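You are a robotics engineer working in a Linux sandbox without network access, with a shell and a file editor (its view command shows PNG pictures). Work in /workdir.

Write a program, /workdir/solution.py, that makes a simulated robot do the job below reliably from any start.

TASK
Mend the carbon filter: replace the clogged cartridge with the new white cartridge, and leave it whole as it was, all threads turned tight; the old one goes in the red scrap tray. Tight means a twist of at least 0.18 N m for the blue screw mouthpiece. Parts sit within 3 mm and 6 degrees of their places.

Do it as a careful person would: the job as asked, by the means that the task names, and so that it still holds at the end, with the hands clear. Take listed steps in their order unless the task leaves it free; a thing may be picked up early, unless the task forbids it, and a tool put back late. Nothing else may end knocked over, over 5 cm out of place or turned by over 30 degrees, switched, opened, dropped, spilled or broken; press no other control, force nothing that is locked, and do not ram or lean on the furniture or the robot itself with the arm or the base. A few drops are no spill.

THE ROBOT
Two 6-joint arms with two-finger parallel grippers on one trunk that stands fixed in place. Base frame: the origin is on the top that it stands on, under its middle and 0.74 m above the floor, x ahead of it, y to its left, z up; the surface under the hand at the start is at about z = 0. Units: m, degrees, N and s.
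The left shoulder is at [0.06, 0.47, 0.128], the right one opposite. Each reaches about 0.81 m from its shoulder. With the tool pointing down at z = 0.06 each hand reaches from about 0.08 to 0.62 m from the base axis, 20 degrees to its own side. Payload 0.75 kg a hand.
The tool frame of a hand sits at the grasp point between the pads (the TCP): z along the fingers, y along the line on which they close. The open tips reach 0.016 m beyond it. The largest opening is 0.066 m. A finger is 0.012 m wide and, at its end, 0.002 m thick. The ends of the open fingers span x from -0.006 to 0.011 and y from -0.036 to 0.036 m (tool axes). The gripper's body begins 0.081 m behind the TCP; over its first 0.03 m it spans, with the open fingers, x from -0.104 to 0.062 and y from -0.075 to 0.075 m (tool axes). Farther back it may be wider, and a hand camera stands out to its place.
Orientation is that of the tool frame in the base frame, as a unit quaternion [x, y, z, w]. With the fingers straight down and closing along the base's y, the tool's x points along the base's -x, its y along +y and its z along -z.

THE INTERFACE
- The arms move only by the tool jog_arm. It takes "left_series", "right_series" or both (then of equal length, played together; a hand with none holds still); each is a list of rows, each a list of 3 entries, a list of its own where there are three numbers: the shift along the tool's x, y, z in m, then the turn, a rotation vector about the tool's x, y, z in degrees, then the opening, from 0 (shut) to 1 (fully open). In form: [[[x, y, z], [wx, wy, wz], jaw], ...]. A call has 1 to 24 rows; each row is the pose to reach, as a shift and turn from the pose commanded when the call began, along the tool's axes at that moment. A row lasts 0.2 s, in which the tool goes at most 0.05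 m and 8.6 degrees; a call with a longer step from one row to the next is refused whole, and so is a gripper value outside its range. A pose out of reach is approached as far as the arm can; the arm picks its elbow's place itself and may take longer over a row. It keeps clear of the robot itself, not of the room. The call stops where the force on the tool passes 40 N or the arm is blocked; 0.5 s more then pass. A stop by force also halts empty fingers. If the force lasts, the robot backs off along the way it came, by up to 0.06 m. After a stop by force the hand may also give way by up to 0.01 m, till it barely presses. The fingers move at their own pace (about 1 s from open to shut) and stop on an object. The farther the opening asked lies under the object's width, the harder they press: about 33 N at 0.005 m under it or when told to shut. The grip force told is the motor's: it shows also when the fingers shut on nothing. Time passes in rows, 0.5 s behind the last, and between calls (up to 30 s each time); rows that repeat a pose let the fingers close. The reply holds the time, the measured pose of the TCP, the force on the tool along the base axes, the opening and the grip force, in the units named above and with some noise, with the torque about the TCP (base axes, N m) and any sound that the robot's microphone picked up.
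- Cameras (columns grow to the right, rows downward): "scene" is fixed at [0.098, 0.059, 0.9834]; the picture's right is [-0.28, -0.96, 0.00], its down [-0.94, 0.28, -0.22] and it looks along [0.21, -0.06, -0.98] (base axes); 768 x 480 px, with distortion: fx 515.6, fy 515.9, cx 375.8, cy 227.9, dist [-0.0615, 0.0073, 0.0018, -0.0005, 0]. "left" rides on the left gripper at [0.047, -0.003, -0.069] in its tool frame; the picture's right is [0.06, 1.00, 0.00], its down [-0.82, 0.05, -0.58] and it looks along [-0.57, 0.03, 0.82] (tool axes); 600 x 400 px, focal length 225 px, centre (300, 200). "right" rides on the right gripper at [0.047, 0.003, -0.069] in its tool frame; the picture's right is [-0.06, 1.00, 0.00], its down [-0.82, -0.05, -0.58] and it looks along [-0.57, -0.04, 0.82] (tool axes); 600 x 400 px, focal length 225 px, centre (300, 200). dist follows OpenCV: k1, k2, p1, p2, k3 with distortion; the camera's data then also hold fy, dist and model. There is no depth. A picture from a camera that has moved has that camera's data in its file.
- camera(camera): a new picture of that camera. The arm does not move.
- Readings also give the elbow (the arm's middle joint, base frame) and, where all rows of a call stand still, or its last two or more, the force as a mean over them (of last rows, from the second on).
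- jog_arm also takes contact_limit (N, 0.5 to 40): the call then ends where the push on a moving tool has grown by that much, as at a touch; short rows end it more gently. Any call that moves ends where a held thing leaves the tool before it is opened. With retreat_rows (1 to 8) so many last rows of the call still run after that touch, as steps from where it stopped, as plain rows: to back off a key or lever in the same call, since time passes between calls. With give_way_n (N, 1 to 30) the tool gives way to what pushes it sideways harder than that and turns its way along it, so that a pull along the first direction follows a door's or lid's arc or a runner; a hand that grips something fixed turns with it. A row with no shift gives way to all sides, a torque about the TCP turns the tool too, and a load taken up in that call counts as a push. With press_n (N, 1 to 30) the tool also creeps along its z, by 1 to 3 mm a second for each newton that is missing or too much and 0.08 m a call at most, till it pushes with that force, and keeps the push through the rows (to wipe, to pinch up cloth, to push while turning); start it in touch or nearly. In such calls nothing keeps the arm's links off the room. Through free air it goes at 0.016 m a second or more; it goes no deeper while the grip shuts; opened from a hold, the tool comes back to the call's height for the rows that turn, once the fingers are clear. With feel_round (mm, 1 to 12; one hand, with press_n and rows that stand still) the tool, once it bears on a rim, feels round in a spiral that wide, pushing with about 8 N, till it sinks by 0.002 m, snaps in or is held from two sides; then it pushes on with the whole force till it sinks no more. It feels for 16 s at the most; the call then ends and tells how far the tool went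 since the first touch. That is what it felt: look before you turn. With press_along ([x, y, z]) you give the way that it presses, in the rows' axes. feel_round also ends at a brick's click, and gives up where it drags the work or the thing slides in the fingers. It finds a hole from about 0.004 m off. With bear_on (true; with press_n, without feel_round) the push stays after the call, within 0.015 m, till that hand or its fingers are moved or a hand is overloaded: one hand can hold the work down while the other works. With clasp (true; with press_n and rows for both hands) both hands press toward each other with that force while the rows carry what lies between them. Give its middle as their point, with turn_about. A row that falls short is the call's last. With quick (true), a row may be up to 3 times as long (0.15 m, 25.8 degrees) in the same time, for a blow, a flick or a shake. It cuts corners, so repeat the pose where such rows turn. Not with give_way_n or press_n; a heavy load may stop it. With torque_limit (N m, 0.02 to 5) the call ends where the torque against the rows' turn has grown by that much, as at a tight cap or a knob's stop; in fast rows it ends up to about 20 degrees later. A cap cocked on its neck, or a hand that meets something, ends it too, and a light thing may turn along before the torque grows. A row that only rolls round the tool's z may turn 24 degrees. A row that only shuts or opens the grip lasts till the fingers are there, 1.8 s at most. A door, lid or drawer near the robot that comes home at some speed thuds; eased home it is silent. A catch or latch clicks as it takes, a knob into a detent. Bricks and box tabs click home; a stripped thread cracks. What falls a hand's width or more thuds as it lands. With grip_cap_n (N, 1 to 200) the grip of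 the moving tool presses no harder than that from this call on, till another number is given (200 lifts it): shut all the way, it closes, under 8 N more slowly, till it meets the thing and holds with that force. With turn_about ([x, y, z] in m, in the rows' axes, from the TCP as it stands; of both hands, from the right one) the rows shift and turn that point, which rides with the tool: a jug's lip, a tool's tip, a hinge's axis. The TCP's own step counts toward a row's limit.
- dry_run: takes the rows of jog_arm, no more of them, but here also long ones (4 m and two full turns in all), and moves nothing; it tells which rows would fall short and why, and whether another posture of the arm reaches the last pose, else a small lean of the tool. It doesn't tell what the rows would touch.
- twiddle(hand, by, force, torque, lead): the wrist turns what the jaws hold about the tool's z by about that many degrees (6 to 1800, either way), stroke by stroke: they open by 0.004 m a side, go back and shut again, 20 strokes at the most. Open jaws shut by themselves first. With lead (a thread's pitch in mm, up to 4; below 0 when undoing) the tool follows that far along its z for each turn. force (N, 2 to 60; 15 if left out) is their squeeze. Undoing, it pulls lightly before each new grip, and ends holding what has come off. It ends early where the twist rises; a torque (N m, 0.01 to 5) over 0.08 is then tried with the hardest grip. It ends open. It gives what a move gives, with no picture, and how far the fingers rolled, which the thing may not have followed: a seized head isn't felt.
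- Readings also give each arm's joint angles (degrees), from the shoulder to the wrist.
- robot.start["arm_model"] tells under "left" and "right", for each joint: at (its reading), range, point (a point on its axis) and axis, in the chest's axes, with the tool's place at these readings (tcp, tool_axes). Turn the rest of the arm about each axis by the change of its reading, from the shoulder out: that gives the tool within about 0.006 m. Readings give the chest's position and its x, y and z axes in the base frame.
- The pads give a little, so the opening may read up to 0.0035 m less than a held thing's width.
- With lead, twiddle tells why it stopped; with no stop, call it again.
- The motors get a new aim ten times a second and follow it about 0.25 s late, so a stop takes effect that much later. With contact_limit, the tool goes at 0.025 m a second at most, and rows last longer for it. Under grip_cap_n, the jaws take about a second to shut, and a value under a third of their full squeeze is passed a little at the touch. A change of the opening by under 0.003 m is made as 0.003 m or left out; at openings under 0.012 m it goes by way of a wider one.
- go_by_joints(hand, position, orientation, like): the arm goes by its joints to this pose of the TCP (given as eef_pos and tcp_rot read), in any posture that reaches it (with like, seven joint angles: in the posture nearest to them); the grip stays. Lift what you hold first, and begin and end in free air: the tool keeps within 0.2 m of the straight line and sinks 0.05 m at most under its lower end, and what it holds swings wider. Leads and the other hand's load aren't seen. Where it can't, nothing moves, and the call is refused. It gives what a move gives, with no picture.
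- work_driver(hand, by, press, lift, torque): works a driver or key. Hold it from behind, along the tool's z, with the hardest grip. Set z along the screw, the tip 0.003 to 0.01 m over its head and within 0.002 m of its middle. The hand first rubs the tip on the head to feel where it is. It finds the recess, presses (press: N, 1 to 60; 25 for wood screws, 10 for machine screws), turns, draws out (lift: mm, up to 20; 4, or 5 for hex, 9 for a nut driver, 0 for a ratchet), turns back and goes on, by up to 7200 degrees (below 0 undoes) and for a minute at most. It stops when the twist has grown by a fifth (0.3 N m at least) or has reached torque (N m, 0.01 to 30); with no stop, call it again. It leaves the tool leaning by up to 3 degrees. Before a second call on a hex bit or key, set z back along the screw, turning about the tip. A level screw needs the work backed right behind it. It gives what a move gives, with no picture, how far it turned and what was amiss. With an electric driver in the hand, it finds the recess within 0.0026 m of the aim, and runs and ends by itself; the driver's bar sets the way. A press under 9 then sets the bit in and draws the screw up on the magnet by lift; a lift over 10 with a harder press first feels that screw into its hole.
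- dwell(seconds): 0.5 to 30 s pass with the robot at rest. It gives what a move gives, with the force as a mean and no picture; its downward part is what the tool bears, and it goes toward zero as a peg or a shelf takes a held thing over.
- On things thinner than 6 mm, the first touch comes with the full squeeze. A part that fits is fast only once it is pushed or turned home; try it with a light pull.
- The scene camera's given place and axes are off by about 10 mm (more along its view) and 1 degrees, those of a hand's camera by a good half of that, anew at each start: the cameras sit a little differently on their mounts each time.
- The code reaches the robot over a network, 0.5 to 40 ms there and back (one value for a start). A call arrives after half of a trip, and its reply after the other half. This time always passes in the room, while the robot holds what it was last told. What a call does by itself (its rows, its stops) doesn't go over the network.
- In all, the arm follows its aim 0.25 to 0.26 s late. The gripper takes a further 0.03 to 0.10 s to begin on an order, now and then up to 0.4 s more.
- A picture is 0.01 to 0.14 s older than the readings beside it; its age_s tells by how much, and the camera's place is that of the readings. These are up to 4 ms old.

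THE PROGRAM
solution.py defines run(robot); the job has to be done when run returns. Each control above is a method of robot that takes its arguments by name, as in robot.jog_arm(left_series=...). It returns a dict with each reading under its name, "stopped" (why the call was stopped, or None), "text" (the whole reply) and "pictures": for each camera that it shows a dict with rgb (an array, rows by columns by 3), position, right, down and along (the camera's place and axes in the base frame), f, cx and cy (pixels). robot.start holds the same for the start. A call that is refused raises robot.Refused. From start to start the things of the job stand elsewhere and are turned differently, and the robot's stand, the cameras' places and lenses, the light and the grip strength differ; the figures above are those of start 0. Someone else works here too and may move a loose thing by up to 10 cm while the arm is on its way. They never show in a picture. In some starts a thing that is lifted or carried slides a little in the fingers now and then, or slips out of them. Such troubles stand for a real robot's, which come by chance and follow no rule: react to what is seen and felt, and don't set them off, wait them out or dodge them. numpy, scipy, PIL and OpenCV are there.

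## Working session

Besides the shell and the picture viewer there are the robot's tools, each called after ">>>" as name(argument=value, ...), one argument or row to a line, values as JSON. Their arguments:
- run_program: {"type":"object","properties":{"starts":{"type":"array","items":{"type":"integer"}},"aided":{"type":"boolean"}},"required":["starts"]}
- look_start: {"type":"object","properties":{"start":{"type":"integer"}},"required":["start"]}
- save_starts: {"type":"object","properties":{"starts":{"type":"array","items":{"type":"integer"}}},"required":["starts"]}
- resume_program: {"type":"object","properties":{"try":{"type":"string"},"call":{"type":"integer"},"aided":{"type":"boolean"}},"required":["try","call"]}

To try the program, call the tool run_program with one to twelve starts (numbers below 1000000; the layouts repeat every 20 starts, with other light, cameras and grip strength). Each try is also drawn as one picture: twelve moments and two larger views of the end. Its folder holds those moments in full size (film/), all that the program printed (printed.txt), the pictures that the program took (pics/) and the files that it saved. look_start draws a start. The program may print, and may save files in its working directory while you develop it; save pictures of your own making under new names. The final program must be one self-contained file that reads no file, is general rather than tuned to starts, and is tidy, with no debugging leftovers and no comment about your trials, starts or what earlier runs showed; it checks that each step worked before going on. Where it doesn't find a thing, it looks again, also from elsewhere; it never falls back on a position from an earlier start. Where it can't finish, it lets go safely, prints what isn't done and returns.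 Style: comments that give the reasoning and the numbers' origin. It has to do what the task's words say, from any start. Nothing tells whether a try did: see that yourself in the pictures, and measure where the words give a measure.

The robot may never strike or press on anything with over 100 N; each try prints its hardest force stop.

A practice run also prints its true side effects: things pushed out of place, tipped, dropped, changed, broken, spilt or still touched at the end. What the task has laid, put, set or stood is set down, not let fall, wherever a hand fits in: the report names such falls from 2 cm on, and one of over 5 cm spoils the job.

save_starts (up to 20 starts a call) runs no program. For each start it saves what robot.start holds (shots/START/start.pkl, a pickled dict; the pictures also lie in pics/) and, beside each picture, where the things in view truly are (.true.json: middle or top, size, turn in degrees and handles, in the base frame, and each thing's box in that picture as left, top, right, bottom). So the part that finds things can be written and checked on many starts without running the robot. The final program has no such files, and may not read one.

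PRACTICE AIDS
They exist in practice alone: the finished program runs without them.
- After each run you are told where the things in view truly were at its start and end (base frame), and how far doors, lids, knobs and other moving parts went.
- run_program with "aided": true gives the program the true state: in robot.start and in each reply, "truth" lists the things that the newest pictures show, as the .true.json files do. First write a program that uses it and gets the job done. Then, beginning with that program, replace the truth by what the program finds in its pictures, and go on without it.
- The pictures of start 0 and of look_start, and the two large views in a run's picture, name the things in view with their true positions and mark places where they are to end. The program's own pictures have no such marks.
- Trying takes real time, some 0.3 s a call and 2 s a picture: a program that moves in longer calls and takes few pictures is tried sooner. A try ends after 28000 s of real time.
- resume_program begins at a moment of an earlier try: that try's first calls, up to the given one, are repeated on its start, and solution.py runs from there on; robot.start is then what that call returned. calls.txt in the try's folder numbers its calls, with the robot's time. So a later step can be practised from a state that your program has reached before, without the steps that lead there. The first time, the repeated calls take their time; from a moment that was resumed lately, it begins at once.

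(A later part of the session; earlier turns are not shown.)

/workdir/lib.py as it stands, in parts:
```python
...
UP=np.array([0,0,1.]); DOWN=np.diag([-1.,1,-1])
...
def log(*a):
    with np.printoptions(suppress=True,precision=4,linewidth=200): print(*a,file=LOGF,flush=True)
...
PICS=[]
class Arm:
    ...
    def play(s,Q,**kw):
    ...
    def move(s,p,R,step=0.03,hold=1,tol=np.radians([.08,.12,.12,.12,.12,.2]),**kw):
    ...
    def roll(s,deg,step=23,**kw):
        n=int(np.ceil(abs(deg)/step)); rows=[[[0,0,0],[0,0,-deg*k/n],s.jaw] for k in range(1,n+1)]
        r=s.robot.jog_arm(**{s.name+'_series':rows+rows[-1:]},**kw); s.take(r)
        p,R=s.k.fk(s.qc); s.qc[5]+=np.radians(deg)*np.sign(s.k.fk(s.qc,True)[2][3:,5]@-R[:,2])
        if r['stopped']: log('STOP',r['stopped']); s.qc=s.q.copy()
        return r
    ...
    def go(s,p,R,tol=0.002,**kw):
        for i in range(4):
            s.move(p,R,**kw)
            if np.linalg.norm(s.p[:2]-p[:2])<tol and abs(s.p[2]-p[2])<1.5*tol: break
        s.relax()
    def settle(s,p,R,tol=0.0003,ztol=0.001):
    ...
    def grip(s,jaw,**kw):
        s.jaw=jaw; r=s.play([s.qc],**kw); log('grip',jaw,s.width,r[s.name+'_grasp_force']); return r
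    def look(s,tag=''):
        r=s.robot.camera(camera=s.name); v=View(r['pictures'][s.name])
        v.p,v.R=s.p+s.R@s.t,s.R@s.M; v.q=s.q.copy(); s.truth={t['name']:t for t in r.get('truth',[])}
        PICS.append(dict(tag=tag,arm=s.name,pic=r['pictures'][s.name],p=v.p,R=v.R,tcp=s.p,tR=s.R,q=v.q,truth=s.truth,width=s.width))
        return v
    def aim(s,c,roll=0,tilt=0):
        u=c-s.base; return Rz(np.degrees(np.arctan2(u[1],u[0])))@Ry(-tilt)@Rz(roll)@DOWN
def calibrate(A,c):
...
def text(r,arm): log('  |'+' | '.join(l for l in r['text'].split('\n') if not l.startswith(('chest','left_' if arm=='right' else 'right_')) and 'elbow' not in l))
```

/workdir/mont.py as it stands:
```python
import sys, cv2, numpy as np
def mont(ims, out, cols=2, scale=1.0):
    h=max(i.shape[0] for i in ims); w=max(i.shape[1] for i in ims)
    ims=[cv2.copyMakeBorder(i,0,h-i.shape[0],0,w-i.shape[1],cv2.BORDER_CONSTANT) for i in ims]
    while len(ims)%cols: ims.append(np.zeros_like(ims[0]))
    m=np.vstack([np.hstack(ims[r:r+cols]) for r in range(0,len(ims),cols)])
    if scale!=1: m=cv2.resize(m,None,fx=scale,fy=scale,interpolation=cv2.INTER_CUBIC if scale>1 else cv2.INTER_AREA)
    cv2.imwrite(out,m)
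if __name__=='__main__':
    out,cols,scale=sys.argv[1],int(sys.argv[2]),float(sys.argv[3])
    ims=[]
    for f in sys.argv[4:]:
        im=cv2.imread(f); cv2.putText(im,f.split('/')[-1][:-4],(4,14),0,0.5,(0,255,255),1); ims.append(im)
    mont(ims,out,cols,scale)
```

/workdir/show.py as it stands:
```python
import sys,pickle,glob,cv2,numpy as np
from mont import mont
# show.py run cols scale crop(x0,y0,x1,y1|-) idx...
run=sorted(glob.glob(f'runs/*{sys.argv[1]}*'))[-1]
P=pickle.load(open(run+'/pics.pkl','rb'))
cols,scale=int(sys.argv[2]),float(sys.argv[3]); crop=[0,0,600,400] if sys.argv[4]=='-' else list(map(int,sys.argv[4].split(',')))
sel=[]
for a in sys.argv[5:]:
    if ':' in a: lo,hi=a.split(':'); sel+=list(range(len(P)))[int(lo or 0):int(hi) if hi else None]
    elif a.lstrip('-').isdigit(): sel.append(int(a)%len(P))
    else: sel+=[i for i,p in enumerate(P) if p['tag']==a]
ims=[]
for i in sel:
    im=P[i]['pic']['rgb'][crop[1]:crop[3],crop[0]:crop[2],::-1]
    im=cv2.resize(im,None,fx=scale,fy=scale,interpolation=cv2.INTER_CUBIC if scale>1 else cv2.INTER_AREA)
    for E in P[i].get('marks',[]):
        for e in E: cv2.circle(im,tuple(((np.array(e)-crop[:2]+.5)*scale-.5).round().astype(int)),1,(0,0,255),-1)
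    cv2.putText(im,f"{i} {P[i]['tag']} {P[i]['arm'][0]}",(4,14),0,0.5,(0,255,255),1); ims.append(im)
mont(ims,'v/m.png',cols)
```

View /workdir/v/m.png

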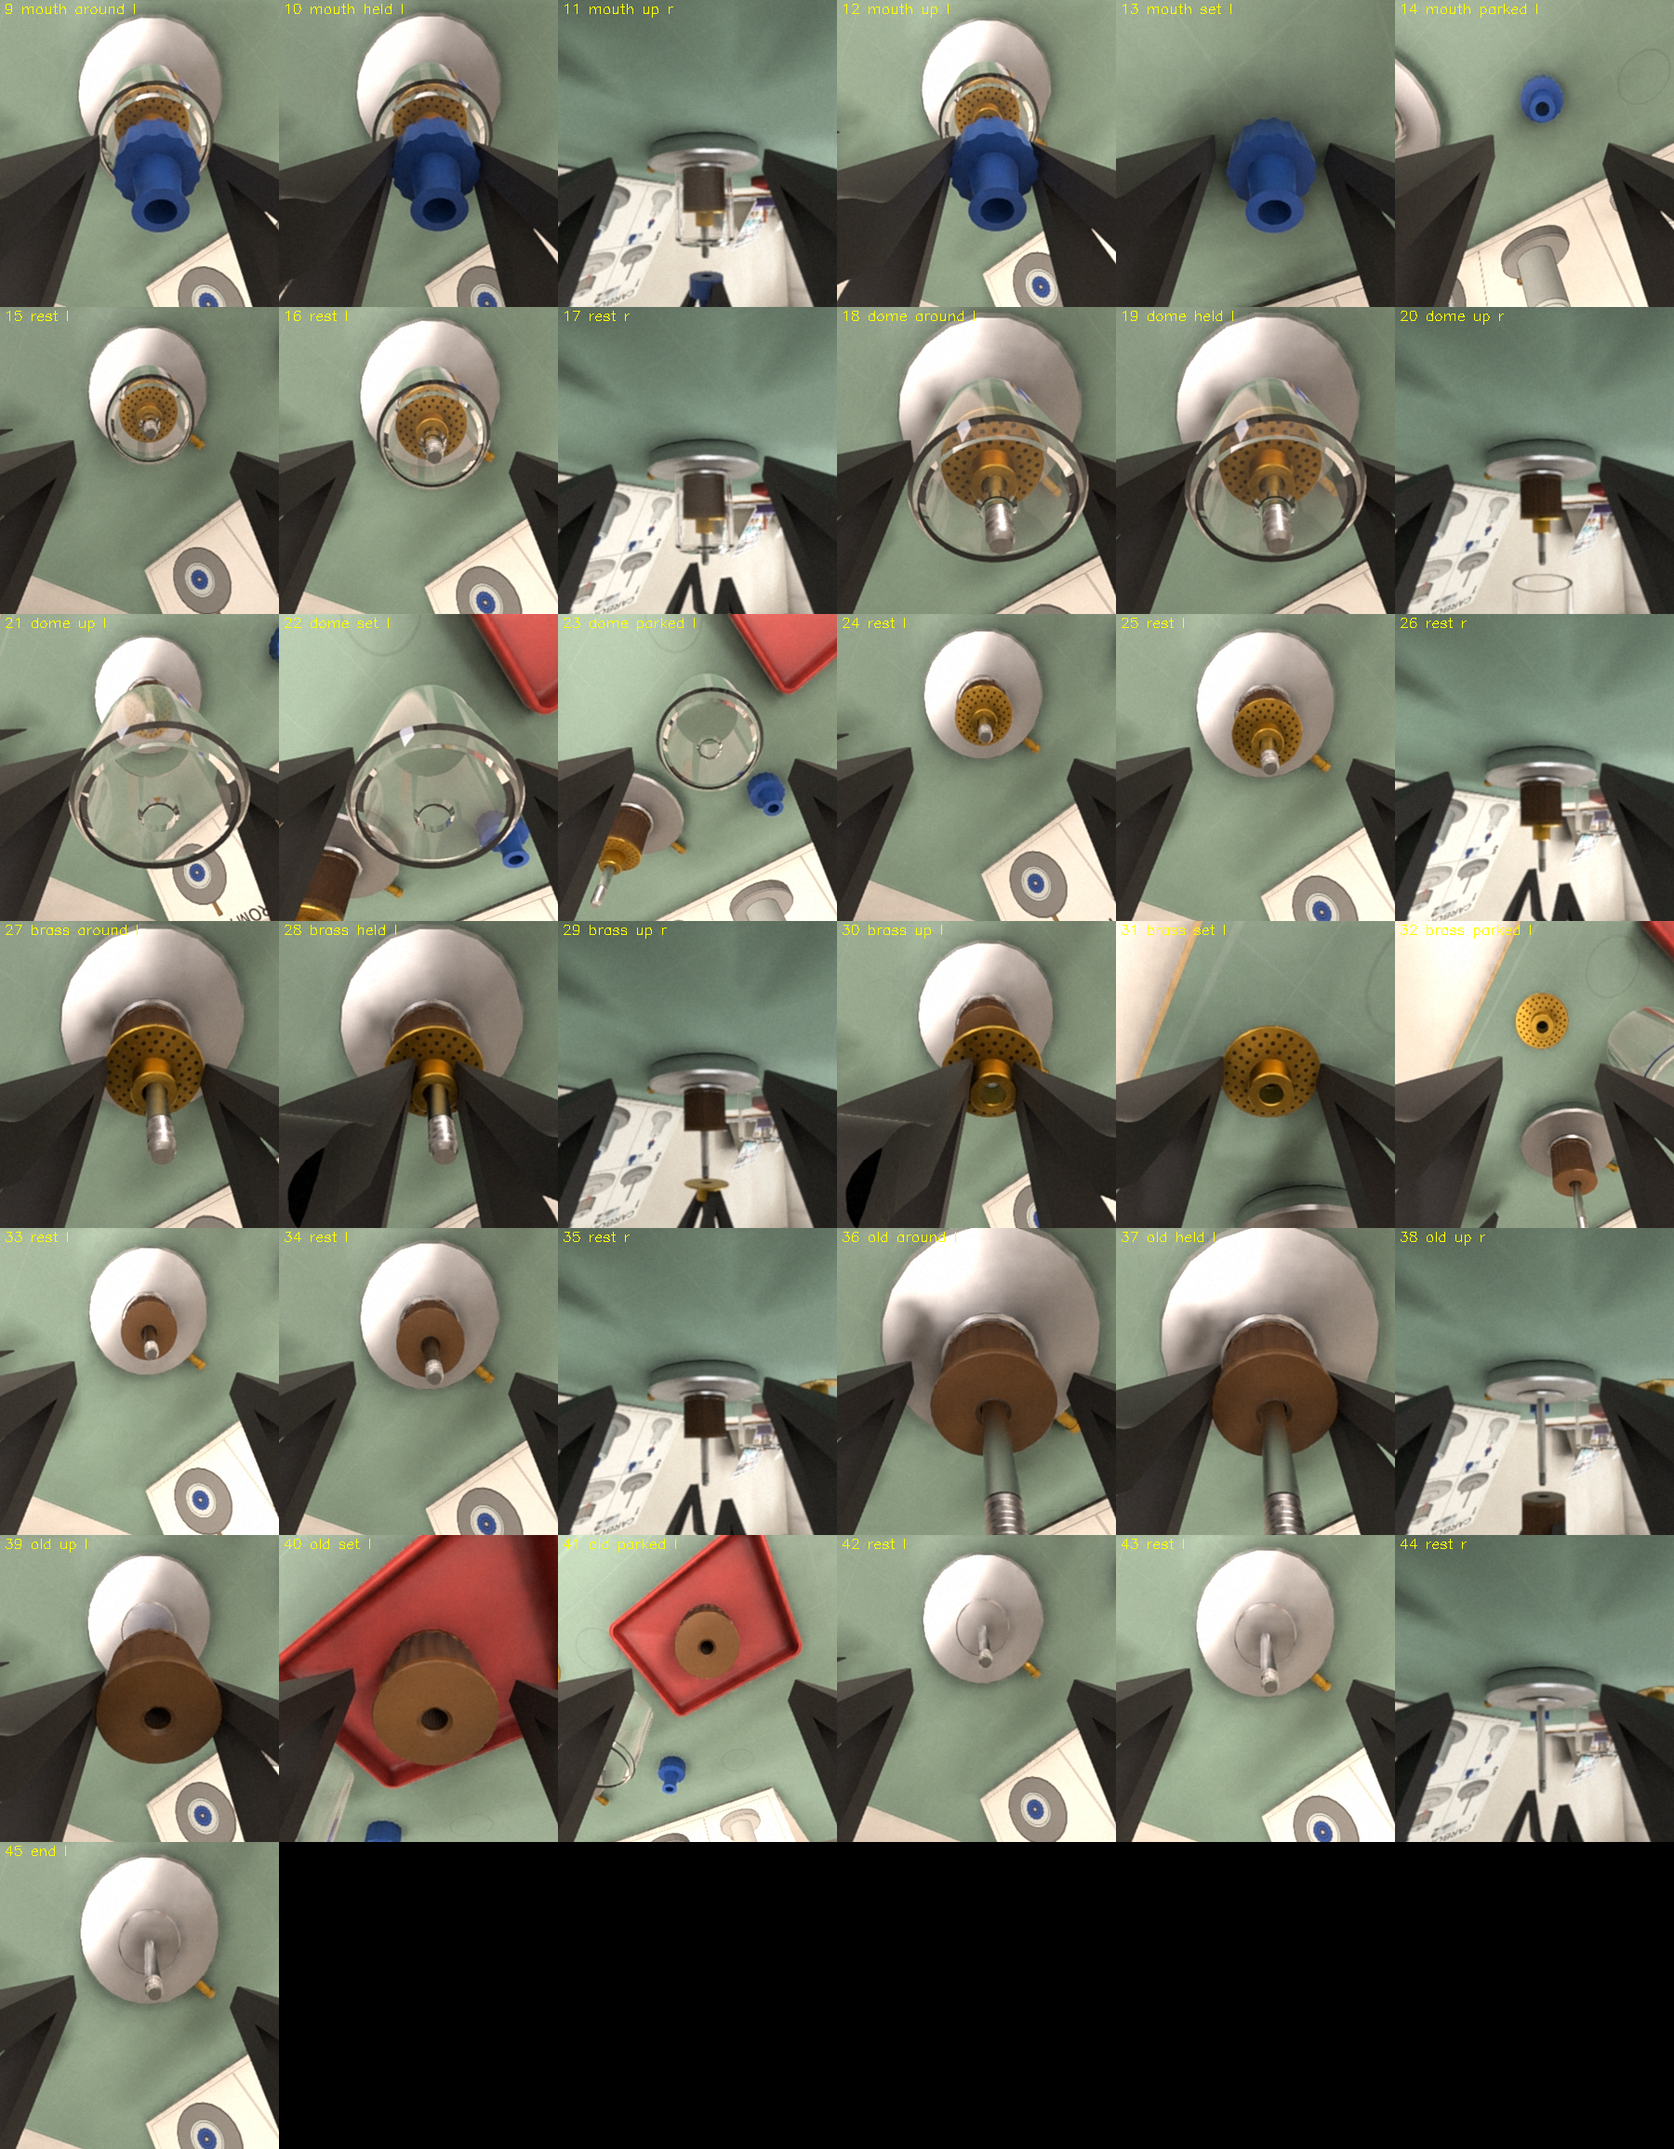

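```bash
cd /workdir && python3 - <<'E'
import pickle
P=pickle.load(open('runs/010_start0/pics.pkl','rb'))
seen={}
for i,p in enumerate(P):
    for n,t in p['truth'].items():
        k=(n,str(t.get('size')),str(t.get('foot_top_z')))
        if k not in seen and 'board' not in n and 'leaf' not in n: seen[k]=1; print(i,t)
E
python3 show.py 010 4 3 240,150,390,300 10 19 21 28 30 31 37 39 ; cp v/m.png v/m1.png;  python3 show.py 010 4 5 260,230,350,335 11 20 29 38; python3 -c "
import cv2,numpy as np
a=cv2.imread('/workdir/v/m1.png');b=cv2.imread('/workdir/v/m.png');cv2.imwrite('/workdir/v/m.png',np.vstack([a,b]))"
```

```text
0 {'name': 'white cartridge', 'centre': [0.273, -0.193, 0.031], 'size': [0.042, 0.042, 0.04], 'yaw': 171.0, 'tilt': 0, 'foot_top_z': [0.011, 0.051]}
0 {'name': 'glass filter dome', 'centre': [0.355, 0.052, 0.065], 'size': [0.058, 0.056, 0.076], 'yaw': -90.0, 'tilt': 0, 'foot_top_z': [0.027, 0.103]}
0 {'name': 'blue screw mouthpiece', 'centre': [0.355, 0.052, 0.121], 'size': [0.032, 0.03, 0.036], 'yaw': -90.0, 'tilt': 0, 'foot_top_z': [0.103, 0.139]}
0 {'name': 'scrap', 'top': [0.315, 0.287, 0.015], 'size': [0.114, 0.089], 'yaw': -90.0}
0 {'name': 'steel filter foot', 'centre': [0.366, 0.052, 0.064], 'size': [0.11, 0.13, 0.105], 'yaw': -90.0, 'tilt': 0, 'foot_top_z': [0.011, 0.116]}
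0 {'name': 'red scrap tray', 'centre': [0.315, 0.287, 0.02], 'size': [0.12, 0.095, 0.018], 'yaw': -90.0, 'tilt': 0, 'foot_top_z': [0.011, 0.029]}
9 {'name': 'blue screw mouthpiece', 'centre': [0.355, 0.053, 0.128], 'size': [0.032, 0.03, 0.036], 'yaw': 8.0, 'tilt': 0, 'foot_top_z': [0.11, 0.146]}
11 {'name': 'blue screw mouthpiece', 'centre': [0.355, 0.053, 0.151], 'size': [0.032, 0.03, 0.036], 'yaw': 8.0, 'tilt': 0, 'foot_top_z': [0.133, 0.169]}
13 {'name': 'blue screw mouthpiece', 'centre': [0.424, 0.172, 0.029], 'size': [0.032, 0.03, 0.036], 'yaw': 24.0, 'tilt': 0, 'foot_top_z': [0.011, 0.047]}
16 {'name': 'brass filter screen', 'centre': [0.355, 0.052, 0.079], 'size': [0.043, 0.041, 0.015], 'yaw': -89.0, 'tilt': 0, 'foot_top_z': [0.071, 0.086]}
20 {'name': 'glass filter dome', 'centre': [0.355, 0.052, 0.169], 'size': [0.058, 0.056, 0.076], 'yaw': -89.0, 'tilt': 0, 'foot_top_z': [0.131, 0.207]}
20 {'name': 'clogged cartridge', 'centre': [0.355, 0.053, 0.051], 'size': [0.042, 0.042, 0.04], 'yaw': -89.0, 'tilt': 0, 'foot_top_z': [0.031, 0.071]}
22 {'name': 'glass filter dome', 'centre': [0.335, 0.177, 0.049], 'size': [0.058, 0.056, 0.076], 'yaw': -81.0, 'tilt': 0, 'foot_top_z': [0.011, 0.087]}
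29 {'name': 'brass filter screen', 'centre': [0.354, 0.053, 0.127], 'size': [0.043, 0.041, 0.015], 'yaw': -90.0, 'tilt': 1, 'foot_top_z': [0.119, 0.136]}
31 {'name': 'brass filter screen', 'centre': [0.255, 0.143, 0.019], 'size': [0.043, 0.041, 0.015], 'yaw': -94.0, 'tilt': 0, 'foot_top_z': [0.011, 0.026]}
38 {'name': 'clogged cartridge', 'centre': [0.355, 0.053, 0.146], 'size': [0.042, 0.042, 0.04], 'yaw': -90.0, 'tilt': 1, 'foot_top_z': [0.126, 0.166]}
40 {'name': 'clogged cartridge', 'centre': [0.313, 0.288, 0.035], 'size': [0.042, 0.042, 0.04], 'yaw': -70.0, 'tilt': 0, 'foot_top_z': [0.015, 0.055]}
```

View /workdir/v/m.png

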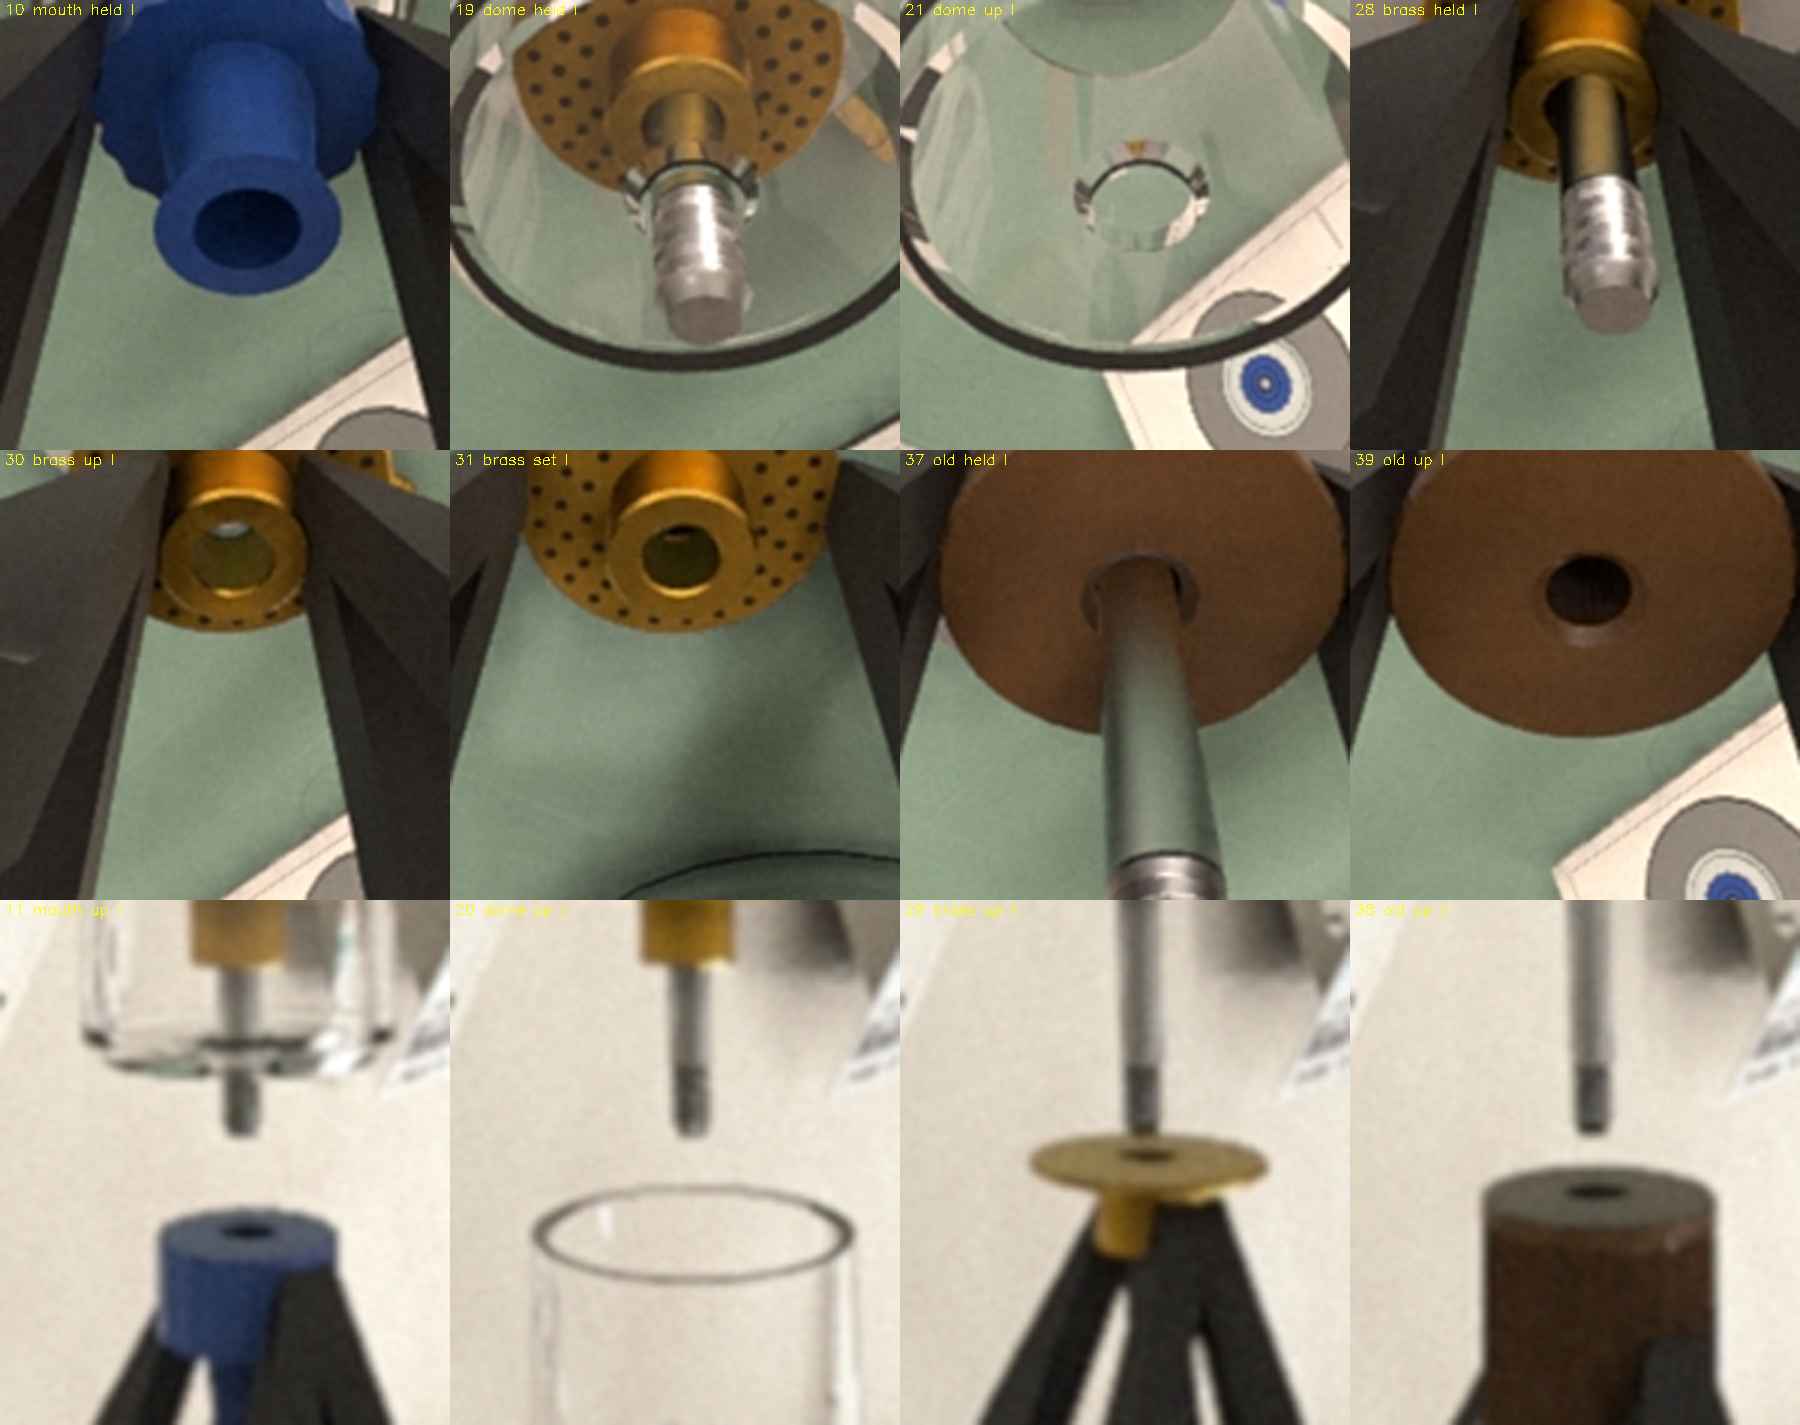

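```bash
cd /workdir && cat > exp.py <<'E'
def run(robot):
  try:
    T={t['name']:t for t in robot.start['truth']}
    L=Arm(robot,'left'); Rr=Arm(robot,'right')
    c=np.array(T['glass filter dome']['centre']); c[2]=0
    A,B=(L,Rr) if c[1]>0 else (Rr,L)
    B.move([0.22,0.27*B.side,0.25],DOWN)
    c=calibrate(A,c)
    R=A.aim(c,-120)
    A.grip(0.7)
    A.go(c+UP*0.16,R)
    A.settle(c+UP*0.1225,R)
    def st(tag):
        r=A.r; T={t['name'][:5]:t for t in A.truth.values()}
        log(tag,'q6',np.degrees([A.qc[5],A.qc[5]-A.q[5]]).round(2),'tq',r[A.name+'_torque'][2],'w',A.width,'p',((A.p-c)*1000).round(1),[(T[k]['centre'][2],T[k]['yaw'],T[k]['tilt']) for k in ('blue ','glass','steel') if k in T],r['stopped'],[l for l in r['text'].split('\n') if 'sound' in l or 'hear' in l])
    A.grip(0.3)
    for i in range(16):
        A.roll(2); A.look('u'); st('undo')
    A.roll(208); A.grip(0.62); A.roll(-240)
    for i in range(10):
        A.grip(0.3); A.roll(240); A.grip(0.62); A.roll(-240 if i<9 else -120)
    A.settle(c+UP*0.129,A.aim(c)); A.grip(0); z=A.p[2]
    A.go(c+UP*(z+0.03),A.aim(c),step=0.006); A.go(c+UP*(z+0.03),A.aim(c,120)); A.settle(c+UP*(z+0.011),A.aim(c,120)); A.look('hover'); st('hover')
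    A.move(c+UP*(z-0.003),A.aim(c,120),step=0.002); A.look('on'); st('on')
    for i in range(8):
        A.roll(-240); A.look('t'); st('stroke'); A.grip(0.62); A.roll(240); A.go(c+UP*(z-0.001-i*0.00083),A.aim(c,120),tol=0.001); A.grip(0.3)
    for j in range(3):
        for i in range(24):
            A.roll(-10); A.look('t'); st('fine')
            if abs(np.degrees(A.qc[5]-A.q[5]))>1.5 or abs(A.truth['steel filter foot']['yaw']+90)>20: break
        else:
            A.grip(0.62); A.roll(240); A.grip(0.3); continue
        break
    for i in range(4): A.play([A.qc]*3); st('hold')
    text(A.r,A.name)
    A.grip(0.7); A.go(c+UP*0.17,A.R)
    A.look('end'); st('end')
  finally:
    pickle.dump(PICS,open('pics.pkl','wb'))
E
cat lib.py exp.py > solution.py
```

```text
(no output)
```

>>> run_program(
  starts=[0],
  aided=true,
)

```text
start 0: the program ran to its end; ended at 333 s after 286 calls; force stops 0; side effects: none; picture: runs/011_start0/film.png
truly, at the start (base frame, m): white cartridge middle [0.273, -0.193, 0.031], turned 171.0 degrees; glass filter dome middle [0.355, 0.052, 0.065], turned -90.0 degrees; blue screw mouthpiece middle [0.355, 0.052, 0.121], turned -90.0 degrees; scrap top [0.315, 0.287, 0.015], turned -90.0 degrees; steel filter foot middle [0.366, 0.052, 0.064], turned -90.0 degrees; red scrap tray middle [0.315, 0.287, 0.02], turned -90.0 degrees; green work board middle [0.465, 0.052, 0.006], turned -90.0 degrees; filter leaflet middle [0.622, 0.052, 0.144], turned -90.0 degrees
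truly, at the end (base frame, m): white cartridge middle [0.273, -0.193, 0.031], turned 171.0 degrees; glass filter dome middle [0.354, 0.052, 0.065], turned -97.0 degrees; blue screw mouthpiece middle [0.354, 0.053, 0.121], turned 111.0 degrees; scrap top [0.315, 0.287, 0.015], turned -90.0 degrees; steel filter foot middle [0.365, 0.052, 0.064], turned -96.0 degrees; green work board middle [0.465, 0.052, 0.006], turned -90.0 degrees; filter leaflet middle [0.622, 0.052, 0.144], turned -90.0 degrees; red scrap tray middle [0.315, 0.287, 0.02], turned -90.0 degrees
```

```bash
cd /workdir && cat runs/011_start0/log.txt | grep -v 'grip 0.3\|grip 0.62' | sed -e 's/None \[\]//' -e 's/, 0)/)/g' | cut -c1-400
```

```text
mount [ 0.0414 -0.0085 -0.0634] 0.9861111111111112
cal [-1.1   0.   -0.49  3.05  1.19  3.53 -1.73 -1.2  -2.    0.21  0.19 -0.05  0.22  0.   -0.02] [(51, 36), (53, 36), (49, 36), (51, 36), (50, 36), (47, 36), (44, 36), (50, 36), (46, 36)] 0.4600489510074209
grip 0.7 0.046 0.0
settle 15 [0.7, -1.0, -0.6] [0.5, 0.4, -0.7] [ 0.6 -0.5 -0.9] 0.23
undo q6 [-121.42    0.64] tq -0.21 w 0.0308 p [ -0.5   0.3 123.4] [(0.121, -89.0), (0.065, -90.0), (0.064, -90.0)] 
undo q6 [-119.42    0.76] tq -0.22 w 0.0308 p [ -0.5   0.3 123.4] [(0.121, -87.0), (0.065, -89.0), (0.064, -89.0)] 
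undo q6 [-117.42    0.91] tq -0.18 w 0.0308 p [ -0.6   0.3 123.4] [(0.121, -86.0), (0.065, -89.0), (0.064, -89.0)] 
undo q6 [-115.42    0.81] tq -0.14 w 0.0308 p [ -0.7   0.5 123.3] [(0.121, -84.0), (0.065, -89.0), (0.064, -89.0)] 
undo q6 [-113.42    0.79] tq -0.06 w 0.0306 p [ -0.7   0.5 123.3] [(0.121, -82.0), (0.065, -89.0), (0.064, -89.0)] 
undo q6 [-111.42    0.84] tq -0.05 w 0.0306 p [ -0.7   0.5 123.3] [(0.121, -80.0), (0.065, -89.0), (0.064, -89.0)] 
undo q6 [-109.42    0.78] tq -0.02 w 0.0306 p [ -0.7   0.4 123.3] [(0.121, -78.0), (0.065, -89.0), (0.064, -89.0)] 
undo q6 [-107.42    0.42] tq 0.0 w 0.0306 p [ -0.7   0.4 123.3] [(0.121, -76.0), (0.065, -89.0), (0.064, -89.0)] 
undo q6 [-105.42    0.24] tq -0.03 w 0.0306 p [ -0.7   0.4 123.3] [(0.121, -73.0), (0.065, -89.0), (0.064, -89.0)] 
undo q6 [-103.42    0.6 ] tq -0.09 w 0.0306 p [ -0.7   0.4 123.4] [(0.121, -72.0), (0.065, -89.0), (0.064, -89.0)] 
undo q6 [-101.42    0.39] tq -0.05 w 0.0306 p [ -0.7   0.4 123.3] [(0.121, -70.0), (0.065, -89.0), (0.064, -89.0)] 
undo q6 [-99.42   0.18] tq -0.06 w 0.0306 p [ -0.7   0.4 123.3] [(0.121, -67.0), (0.065, -89.0), (0.064, -89.0)] 
undo q6 [-97.42   0.43] tq -0.06 w 0.0306 p [ -0.7   0.4 123.3] [(0.121, -66.0), (0.065, -89.0), (0.064, -89.0)] 
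undo q6 [-95.42   0.56] tq -0.1 w 0.0306 p [ -0.7   0.4 123.3] [(0.121, -64.0), (0.065, -89.0), (0.064, -89.0)] 
undo q6 [-93.42   0.42] tq -0.09 w 0.0306 p [ -0.7   0.4 123.4] [(0.121, -62.0), (0.065, -89.0), (0.064, -89.0)] 
undo q6 [-91.42   0.59] tq -0.1 w 0.0306 p [ -0.7   0.3 123.3] [(0.121, -60.0), (0.065, -89.0), (0.064, -89.0)] 
settle 16 [1.9, -0.7, -1.7] [-0.0, -0.1, -2.1] [ 0.7 -0.8 -2. ] 0.71
grip 0 0.0294 32.8
settle 4 [-0.0, -0.4, -1.5] [-0.3, 0.1, 0.3] [-0.  -0.3  0.7] 0.38
hover q6 [116.35  -0.04] tq 0.02 w 0.0294 p [  0.    0.3 141.4] [(0.139, 137.0, 1), (0.065, -88.0), (0.064, -88.0)] 
on q6 [116.36  -0.16] tq 0.05 w 0.0294 p [ -0.7  -0.2 130.8] [(0.128, 137.0), (0.065, -88.0), (0.064, -88.0)] 
stroke q6 [-123.64   -0.35] tq 0.05 w 0.0294 p [  0.2   0.8 130.2] [(0.127, -102.0), (0.065, -88.0), (0.064, -88.0)] 
stroke q6 [-123.58   -0.56] tq 0.11 w 0.0308 p [  0.7   0.8 130.2] [(0.126, 18.0), (0.065, -90.0), (0.064, -90.0)] 
stroke q6 [-123.64   -0.44] tq 0.0 w 0.03 p [  2.3   0.9 129.3] [(0.126, 141.0), (0.065, -91.0), (0.064, -91.0)] 
stroke q6 [-123.79   -0.76] tq 0.07 w 0.0296 p [  1.1   0.1 128.5] [(0.125, -99.0), (0.065, -90.0), (0.064, -90.0)] 
stroke q6 [-123.65   -0.22] tq 0.07 w 0.0308 p [ -0.6  -0.6 127.6] [(0.124, 21.0), (0.065, -90.0), (0.064, -90.0)] 
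stroke q6 [-123.55   -0.49] tq 0.07 w 0.0296 p [  0.4  -0.6 125.5] [(0.123, 146.0), (0.065, -90.0), (0.064, -90.0)] 
stroke q6 [-123.62   -0.21] tq 0.03 w 0.0304 p [ -4.3  -0.7 124.9] [(0.123, -96.0), (0.065, -93.0), (0.064, -93.0)] 
stroke q6 [-123.53   -0.54] tq 0.06 w 0.0308 p [ -2.1   0.  125.5] [(0.122, 28.0), (0.065, -95.0), (0.064, -95.0)] 
fine q6 [106.38  -0.14] tq 0.04 w 0.0294 p [ -1.3   0.6 123. ] [(0.122, 20.0), (0.065, -95.0), (0.064, -95.0)] 
fine q6 [96.38 -0.1 ] tq 0.08 w 0.0296 p [ -1.4   0.6 122.8] [(0.122, 10.0), (0.065, -95.0), (0.064, -95.0)] 
fine q6 [86.38 -0.08] tq 0.1 w 0.0296 p [ -1.4   0.6 122.7] [(0.121, 0.0), (0.065, -95.0), (0.064, -95.0)] 
fine q6 [76.38 -0.24] tq 0.06 w 0.0296 p [ -1.5   0.7 122.7] [(0.121, -10.0), (0.065, -95.0), (0.064, -95.0)] 
fine q6 [66.38 -0.32] tq 0.06 w 0.0296 p [ -1.5   0.7 122.6] [(0.121, -20.0), (0.065, -95.0), (0.064, -95.0)] 
fine q6 [56.38 -0.56] tq 0.07 w 0.0294 p [ -1.5   0.6 122.6] [(0.121, -30.0), (0.065, -95.0), (0.064, -95.0)] 
fine q6 [46.38 -0.3 ] tq 0.12 w 0.0294 p [ -1.5   0.6 122.6] [(0.121, -40.0), (0.065, -95.0), (0.064, -95.0)] 
fine q6 [36.38 -0.33] tq 0.09 w 0.0294 p [ -1.3   0.6 122.5] [(0.121, -50.0), (0.065, -95.0), (0.064, -95.0)] 
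fine q6 [26.38 -0.18] tq 0.01 w 0.0294 p [ -1.3   0.6 122.5] [(0.121, -60.0), (0.065, -95.0), (0.064, -95.0)] 
fine q6 [16.38 -0.46] tq 0.09 w 0.0294 p [ -1.4   0.8 122.5] [(0.121, -70.0), (0.065, -96.0), (0.064, -96.0)] 
fine q6 [ 6.38 -0.29] tq 0.11 w 0.0294 p [ -1.4   0.8 122.4] [(0.121, -80.0), (0.065, -96.0), (0.064, -96.0)] 
fine q6 [-3.62 -0.37] tq 0.07 w 0.0294 p [ -1.4   0.8 122.4] [(0.121, -90.0), (0.065, -96.0), (0.064, -96.0)] 
fine q6 [-13.62  -0.57] tq 0.05 w 0.0294 p [ -1.4   0.8 122.4] [(0.121, -100.0), (0.065, -96.0), (0.064, -96.0)] 
fine q6 [-23.62  -0.08] tq 0.06 w 0.0294 p [ -1.4   0.8 122.4] [(0.121, -111.0), (0.065, -96.0), (0.064, -96.0)] 
fine q6 [-33.62  -0.48] tq 0.05 w 0.0294 p [ -1.5   0.7 122.4] [(0.121, -120.0), (0.065, -96.0), (0.064, -96.0)] 
fine q6 [-43.62  -0.35] tq 0.1 w 0.0296 p [ -1.5   0.7 122.4] [(0.121, -130.0), (0.065, -96.0), (0.064, -96.0)] 
fine q6 [-53.62  -0.25] tq 0.09 w 0.0296 p [ -1.6   0.7 122.2] [(0.121, -140.0), (0.065, -96.0), (0.064, -96.0)] 
fine q6 [-63.62  -0.45] tq 0.08 w 0.0296 p [ -1.5   0.7 122.2] [(0.121, -150.0), (0.065, -96.0), (0.064, -96.0)] 
fine q6 [-73.62  -0.29] tq 0.04 w 0.0296 p [ -1.5   0.7 122.3] [(0.121, -161.0), (0.065, -96.0), (0.064, -96.0)] 
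fine q6 [-83.62  -0.23] tq 0.07 w 0.0296 p [ -1.5   0.7 122.2] [(0.121, -171.0), (0.065, -96.0), (0.064, -96.0)] 
fine q6 [-93.62  -0.66] tq 0.05 w 0.0296 p [ -1.6   0.7 122.2] [(0.121, 180.0), (0.065, -96.0), (0.064, -96.0)] 
fine q6 [-103.62   -0.28] tq 0.09 w 0.0296 p [ -1.6   0.8 122.2] [(0.121, 169.0), (0.065, -96.0), (0.064, -96.0)] 
fine q6 [-113.62   -0.36] tq 0.06 w 0.0296 p [ -1.6   0.8 122.1] [(0.121, 159.0), (0.065, -96.0), (0.064, -96.0)] 
fine q6 [-123.62   -0.26] tq 0.06 w 0.0296 p [ -1.6   0.8 122. ] [(0.121, 149.0), (0.065, -96.0), (0.064, -96.0)] 
fine q6 [106.38  -0.4 ] tq 0.05 w 0.0308 p [ -1.4   0.7 123.3] [(0.121, 140.0), (0.065, -96.0), (0.064, -96.0)] 
fine q6 [96.38 -0.55] tq 0.13 w 0.0308 p [ -1.4   0.7 123.2] [(0.121, 130.0), (0.065, -96.0), (0.064, -96.0)] 
fine q6 [86.38 -1.11] tq 0.23 w 0.0308 p [ -1.3   0.7 123.1] [(0.121, 120.0), (0.065, -96.0), (0.064, -96.0)] 
fine q6 [76.38 -1.87] tq 0.5 w 0.0308 p [ -1.1   0.8 123.1] [(0.121, 112.0), (0.065, -96.0), (0.064, -96.0)] 
hold q6 [76.38 -1.5 ] tq 0.45 w 0.0308 p [ -1.    0.8 123.1] [(0.121, 112.0), (0.065, -96.0), (0.064, -96.0)] 
hold q6 [76.38 -1.22] tq 0.36 w 0.0308 p [ -1.    0.8 123.1] [(0.121, 112.0), (0.065, -96.0), (0.064, -96.0)] 
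hold q6 [76.38 -1.14] tq 0.34 w 0.0308 p [ -1.    0.8 123.1] [(0.121, 112.0), (0.065, -96.0), (0.064, -96.0)] 
hold q6 [76.38 -1.03] tq 0.29 w 0.0308 p [ -1.    0.8 123.1] [(0.121, 112.0), (0.065, -96.0), (0.064, -96.0)] 
  |time: 330.5 | left_eef_pos: [0.3547, 0.0493, 0.1225] | left_tcp_rot: [-0.183, 0.983, 0.006, 0.025] | left_wrist_force: [3.6, -4.7, 1.4] | left_mean force: [2.72, -5.16, 1.61] | left_torque: [0.35, 0.21, 0.29] | left_grip_width: 0.0308 | left_grasp_force: 32.6 | left_joint angles: [56.1, 32.9, 0.0, 61.9, -2.8, 84.7, 77.3] | left joints allow a turn about the tool's z of: [250.0, -90.0]
grip 0.7 0.0468 0.0
end q6 [76.69  0.1 ] tq -0.02 w 0.0468 p [ -0.9   0.9 170.7] [(0.121, 111.0), (0.065, -97.0), (0.064, -96.0)] 
```

```bash
cd /workdir && python3 - <<'E'
import pickle,numpy as np
P=pickle.load(open('runs/010_start0/pics.pkl','rb'))
for i in (0,3,20):
    print({k:v for k,v in P[i]['pic'].items() if k!='rgb'})
s=pickle.load(open('shots/5/start.pkl','rb'))
print({k:v for k,v in s['pictures']['scene'].items() if k!='rgb'})
print(s['arm_model']['right']); print(s['arm_model']['left']); print([k for k in s])
for i in range(20):
    s=pickle.load(open(f'shots/{i}/start.pkl','rb'))
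    import json,glob
    T={}
    for f in glob.glob(f'shots/{i}/pics/*.true.json'):
        for t in json.load(open(f))['things']: T[t['name']]=t
    g=lambda n:T[n]['centre'][:2] if n in T else None
    print(i,s['chest position'],s['arm_model']['left']['point'][0],g('blue screw mouthpiece'),g('white cartridge'),g('red scrap tray'),g('green work board'),s['left_eef_pos'],s['right_eef_pos'])
E
```

```text
{'position': array([0.3086, 0.1116, 0.2666]), 'right': array([ 0.7835,  0.6214, -0.0013]), 'down': array([ 0.5106, -0.6428,  0.571 ]), 'along': array([ 0.354, -0.448, -0.821]), 'f': 225.4, 'cx': 300.0, 'cy': 200.0, 'age_s': 0.101}
{'position': array([0.2762, 0.1602, 0.2373]), 'right': array([0.8417, 0.5361, 0.0635]), 'down': array([ 0.2595, -0.5049,  0.8232]), 'along': array([ 0.4735, -0.6765, -0.5641]), 'f': 225.4, 'cx': 300.0, 'cy': 200.0, 'age_s': 0.104}
{'position': array([ 0.2508, -0.1296,  0.0795]), 'right': array([-0.8466,  0.5306,  0.0422]), 'down': array([0.078 , 0.0453, 0.9959]), 'along': array([ 0.5265,  0.8465, -0.0798]), 'f': 225.4, 'cx': 300.0, 'cy': 200.0, 'age_s': 0.104}
{'position': array([0.0675, 0.2076, 0.9681]), 'right': array([-0.8425, -0.5387,  0.    ]), 'down': array([-0.5235,  0.8186, -0.2363]), 'along': array([ 0.1273, -0.1991, -0.9717]), 'f': 489.1, 'cx': 375.8, 'cy': 227.9, 'fy': 489.4, 'dist': array([-0.0615,  0.0073,  0.0018, -0.0005,  0.    ]), 'model': 'radial', 'age_s': 0.12}
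{'at': [61.29, 28.19, 0.0, 37.8, 0.06, 114.74, 61.13], 'range': [[-175.0, 175.0], [-104.0, 70.0], [0.0, 0.0], [2.0, 178.0], [-175.0, 175.0], [-105.0, 126.0], [-175.0, 175.0]], 'point': [[0.06, -0.47, -0.048], [0.06, -0.47, 0.0], [0.06, -0.47, 0.0], [0.1533, -0.2997, 0.2363], [0.241, -0.1394, 0.3177], [0.2849, -0.0593, 0.3584], [0.2842, -0.0604, 0.2537]], 'axis': [[0.0, 0.0, 1.0], [-0.8771, 0.4804, 0.0], [0.0, 0.0, 0.0], [-0.8771, 0.4804, 0.0], [0.4388, 0.8012, 0.4069], [-0.8773, 0.48, 0.001], [-0.007, -0.0107, -0.9999]], 'slides': [False, False, False, False, False, False, False], 'tcp': [0.2836, -0.0615, 0.1587], 'tool_axes': [[-1.0, -0.0025, 0.0062], [-0.0025, 0.9999, -0.0107], [-0.0062, -0.0107, -0.9999]]}
{'at': [38.64, -0.05, 0.0, 82.48, -0.01, 98.23, 38.5], 'range': [[-175.0, 175.0], [-104.0, 70.0], [0.0, 0.0], [2.0, 178.0], [-175.0, 175.0], [-105.0, 126.0], [-175.0, 175.0]], 'point': [[0.06, 0.47, -0.048], [0.06, 0.47, 0.0], [0.06, 0.47, 0.0], [0.1063, 0.433, 0.3001], [0.2612, 0.3092, 0.3264], [0.3386, 0.2473, 0.3396], [0.3377, 0.248, 0.2349]], 'axis': [[0.0, 0.0, -1.0], [0.6245, 0.7811, 0.0], [0.0, 0.0, 0.0], [0.6245, 0.7811, 0.0], [-0.7742, 0.619, -0.1317], [0.6244, 0.7811, 0.0002], [0.0088, -0.0073, 0.9999]], 'slides': [False, False, False, False, False, False, False], 'tcp': [0.3369, 0.2487, 0.1399], 'tool_axes': [[-1.0, 0.0016, 0.008], [0.0016, 1.0, 0.0073], [-0.008, 0.0073, -0.9999]]}
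['stopped', 'text', 'time', 'left_eef_pos', 'left_tcp_rot', 'left_wrist_force', 'left_torque', 'left_grip_width', 'left_grasp_force', 'left_joint angles', 'left_elbow', 'right_eef_pos', 'right_tcp_rot', 'right_wrist_force', 'right_torque', 'right_grip_width', 'right_grasp_force', 'right_joint angles', 'right_elbow', 'chest position', 'chest axes', 'pictures', 'arm_model']
0 [-0.0, -0.0, 0.1281] [0.06, 0.47, -0.048] [0.355, 0.052] [0.273, -0.193] [0.315, 0.287] [0.465, 0.052] [0.3069, 0.1775, 0.3036] [0.3419, -0.0935, 0.2653]
1 [0.0, 0.0001, 0.1278] [0.06, 0.47, -0.048] [0.255, 0.002] [0.228, -0.262] [0.215, 0.237] [0.365, 0.002] [0.3373, 0.1097, 0.2662] [0.3095, -0.1727, 0.3027]
2 [0.0001, -0.0001, 0.128] [0.06, 0.47, -0.048] [0.255, 0.002] [0.253, -0.219] [0.215, 0.237] [0.365, 0.002] [0.3279, 0.1341, 0.2665] [0.3252, -0.1403, 0.2669]
3 [-0.0001, -0.0002, 0.1279] [0.06, 0.47, -0.048] [0.305, 0.052] [0.344, -0.114] [0.265, 0.287] [0.415, 0.052] [0.2954, 0.1962, 0.268] [0.288, -0.0351, 0.2659]
4 [-0.0, 0.0001, 0.128] [0.06, 0.47, -0.048] [0.305, -0.048] [0.25, -0.306] [0.265, 0.187] [0.415, -0.048] [0.2839, 0.0608, 0.266] [0.2915, -0.2021, 0.3099]
5 [-0.0001, -0.0, 0.128] [0.06, 0.47, -0.048] [0.305, 0.052] [0.269, -0.242] [0.265, 0.287] [0.415, 0.052] [0.337, 0.2485, 0.2678] [0.2835, -0.0616, 0.2867]
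6 [-0.0002, -0.0, 0.128] [0.06, 0.47, -0.048] [0.305, -0.048] [0.242, -0.232] [0.265, 0.187] [0.415, -0.048] [0.3351, 0.1169, 0.2666] [0.3099, -0.1711, 0.2678]
7 [0.0001, 0.0001, 0.1279] [0.06, 0.47, -0.048] [0.255, 0.002] [0.221, -0.285] [0.215, 0.237] [0.365, 0.002] [0.3182, 0.1563, 0.2671] [0.3238, -0.1431, 0.2675]
8 [-0.0, -0.0001, 0.1281] [0.06, 0.47, -0.048] [0.305, -0.048] [0.193, -0.253] [0.265, 0.187] [0.415, -0.048] [0.2865, 0.0468, 0.2656] [0.297, -0.193, 0.3063]
9 [0.0002, -0.0001, 0.1281] [0.06, 0.47, -0.048] [0.255, 0.002] [0.142, -0.22] [0.215, 0.237] [0.365, 0.002] [0.323, 0.1467, 0.2673] [0.3376, -0.1064, 0.2662]
10 [0.0001, 0.0001, 0.1278] [0.06, 0.47, -0.048] [0.355, 0.052] [0.37, -0.15] [0.315, 0.287] [0.465, 0.052] [0.2996, 0.189, 0.2678] [0.2746, -0.0934, 0.3049]
11 [-0.0, -0.0002, 0.1278] [0.06, 0.47, -0.048] [0.355, 0.002] [0.412, -0.191] [0.315, 0.237] [0.465, 0.002] [0.2722, 0.1007, 0.291] [0.336, -0.1122, 0.2666]
12 [-0.0, -0.0, 0.128] [0.06, 0.47, -0.048] [0.255, 0.002] [0.143, -0.208] [0.215, 0.237] [0.365, 0.002] [0.3168, 0.1592, 0.2674] [0.3405, -0.0987, 0.2662]
13 [-0.0001, -0.0, 0.1279] [0.06, 0.47, -0.048] [0.255, 0.002] [0.127, -0.202] [0.215, 0.237] [0.365, 0.002] [0.3163, 0.1598, 0.2674] [0.2781, -0.0803, 0.3011]
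14 [-0.0001, 0.0001, 0.128] [0.06, 0.47, -0.048] [0.355, -0.098] [0.267, -0.275] [0.315, 0.137] [0.465, -0.098] [0.2881, 0.0374, 0.2662] [0.2934, -0.1982, 0.2682]
15 [0.0002, 0.0001, 0.128] [0.06, 0.47, -0.048] [0.305, -0.048] [0.279, -0.201] [0.265, 0.187] [0.415, -0.048] [0.2846, 0.059, 0.2661] [0.2964, -0.1934, 0.2678]
16 [-0.0, -0.0, 0.1281] [0.06, 0.47, -0.048] [0.305, 0.052] [0.185, -0.125] [0.265, 0.287] [0.415, 0.052] [0.2967, 0.1935, 0.2886] [0.3414, -0.0947, 0.2657]
17 [0.0001, 0.0001, 0.1281] [0.06, 0.47, -0.048] [0.305, 0.002] [0.321, -0.284] [0.265, 0.237] [0.415, 0.002] [0.2713, 0.1041, 0.3029] [0.3267, -0.1368, 0.2666]
18 [0.0, 0.0, 0.1281] [0.06, 0.47, -0.048] [0.305, 0.002] [0.245, -0.18] [0.265, 0.237] [0.415, 0.002] [0.3199, 0.153, 0.2671] [0.3207, -0.1506, 0.2671]
19 [0.0001, -0.0, 0.128] [0.06, 0.47, -0.048] [0.305, 0.052] [0.374, -0.102] [0.265, 0.287] [0.415, 0.052] [0.3208, 0.2688, 0.2916] [0.2828, -0.0637, 0.2663]
```

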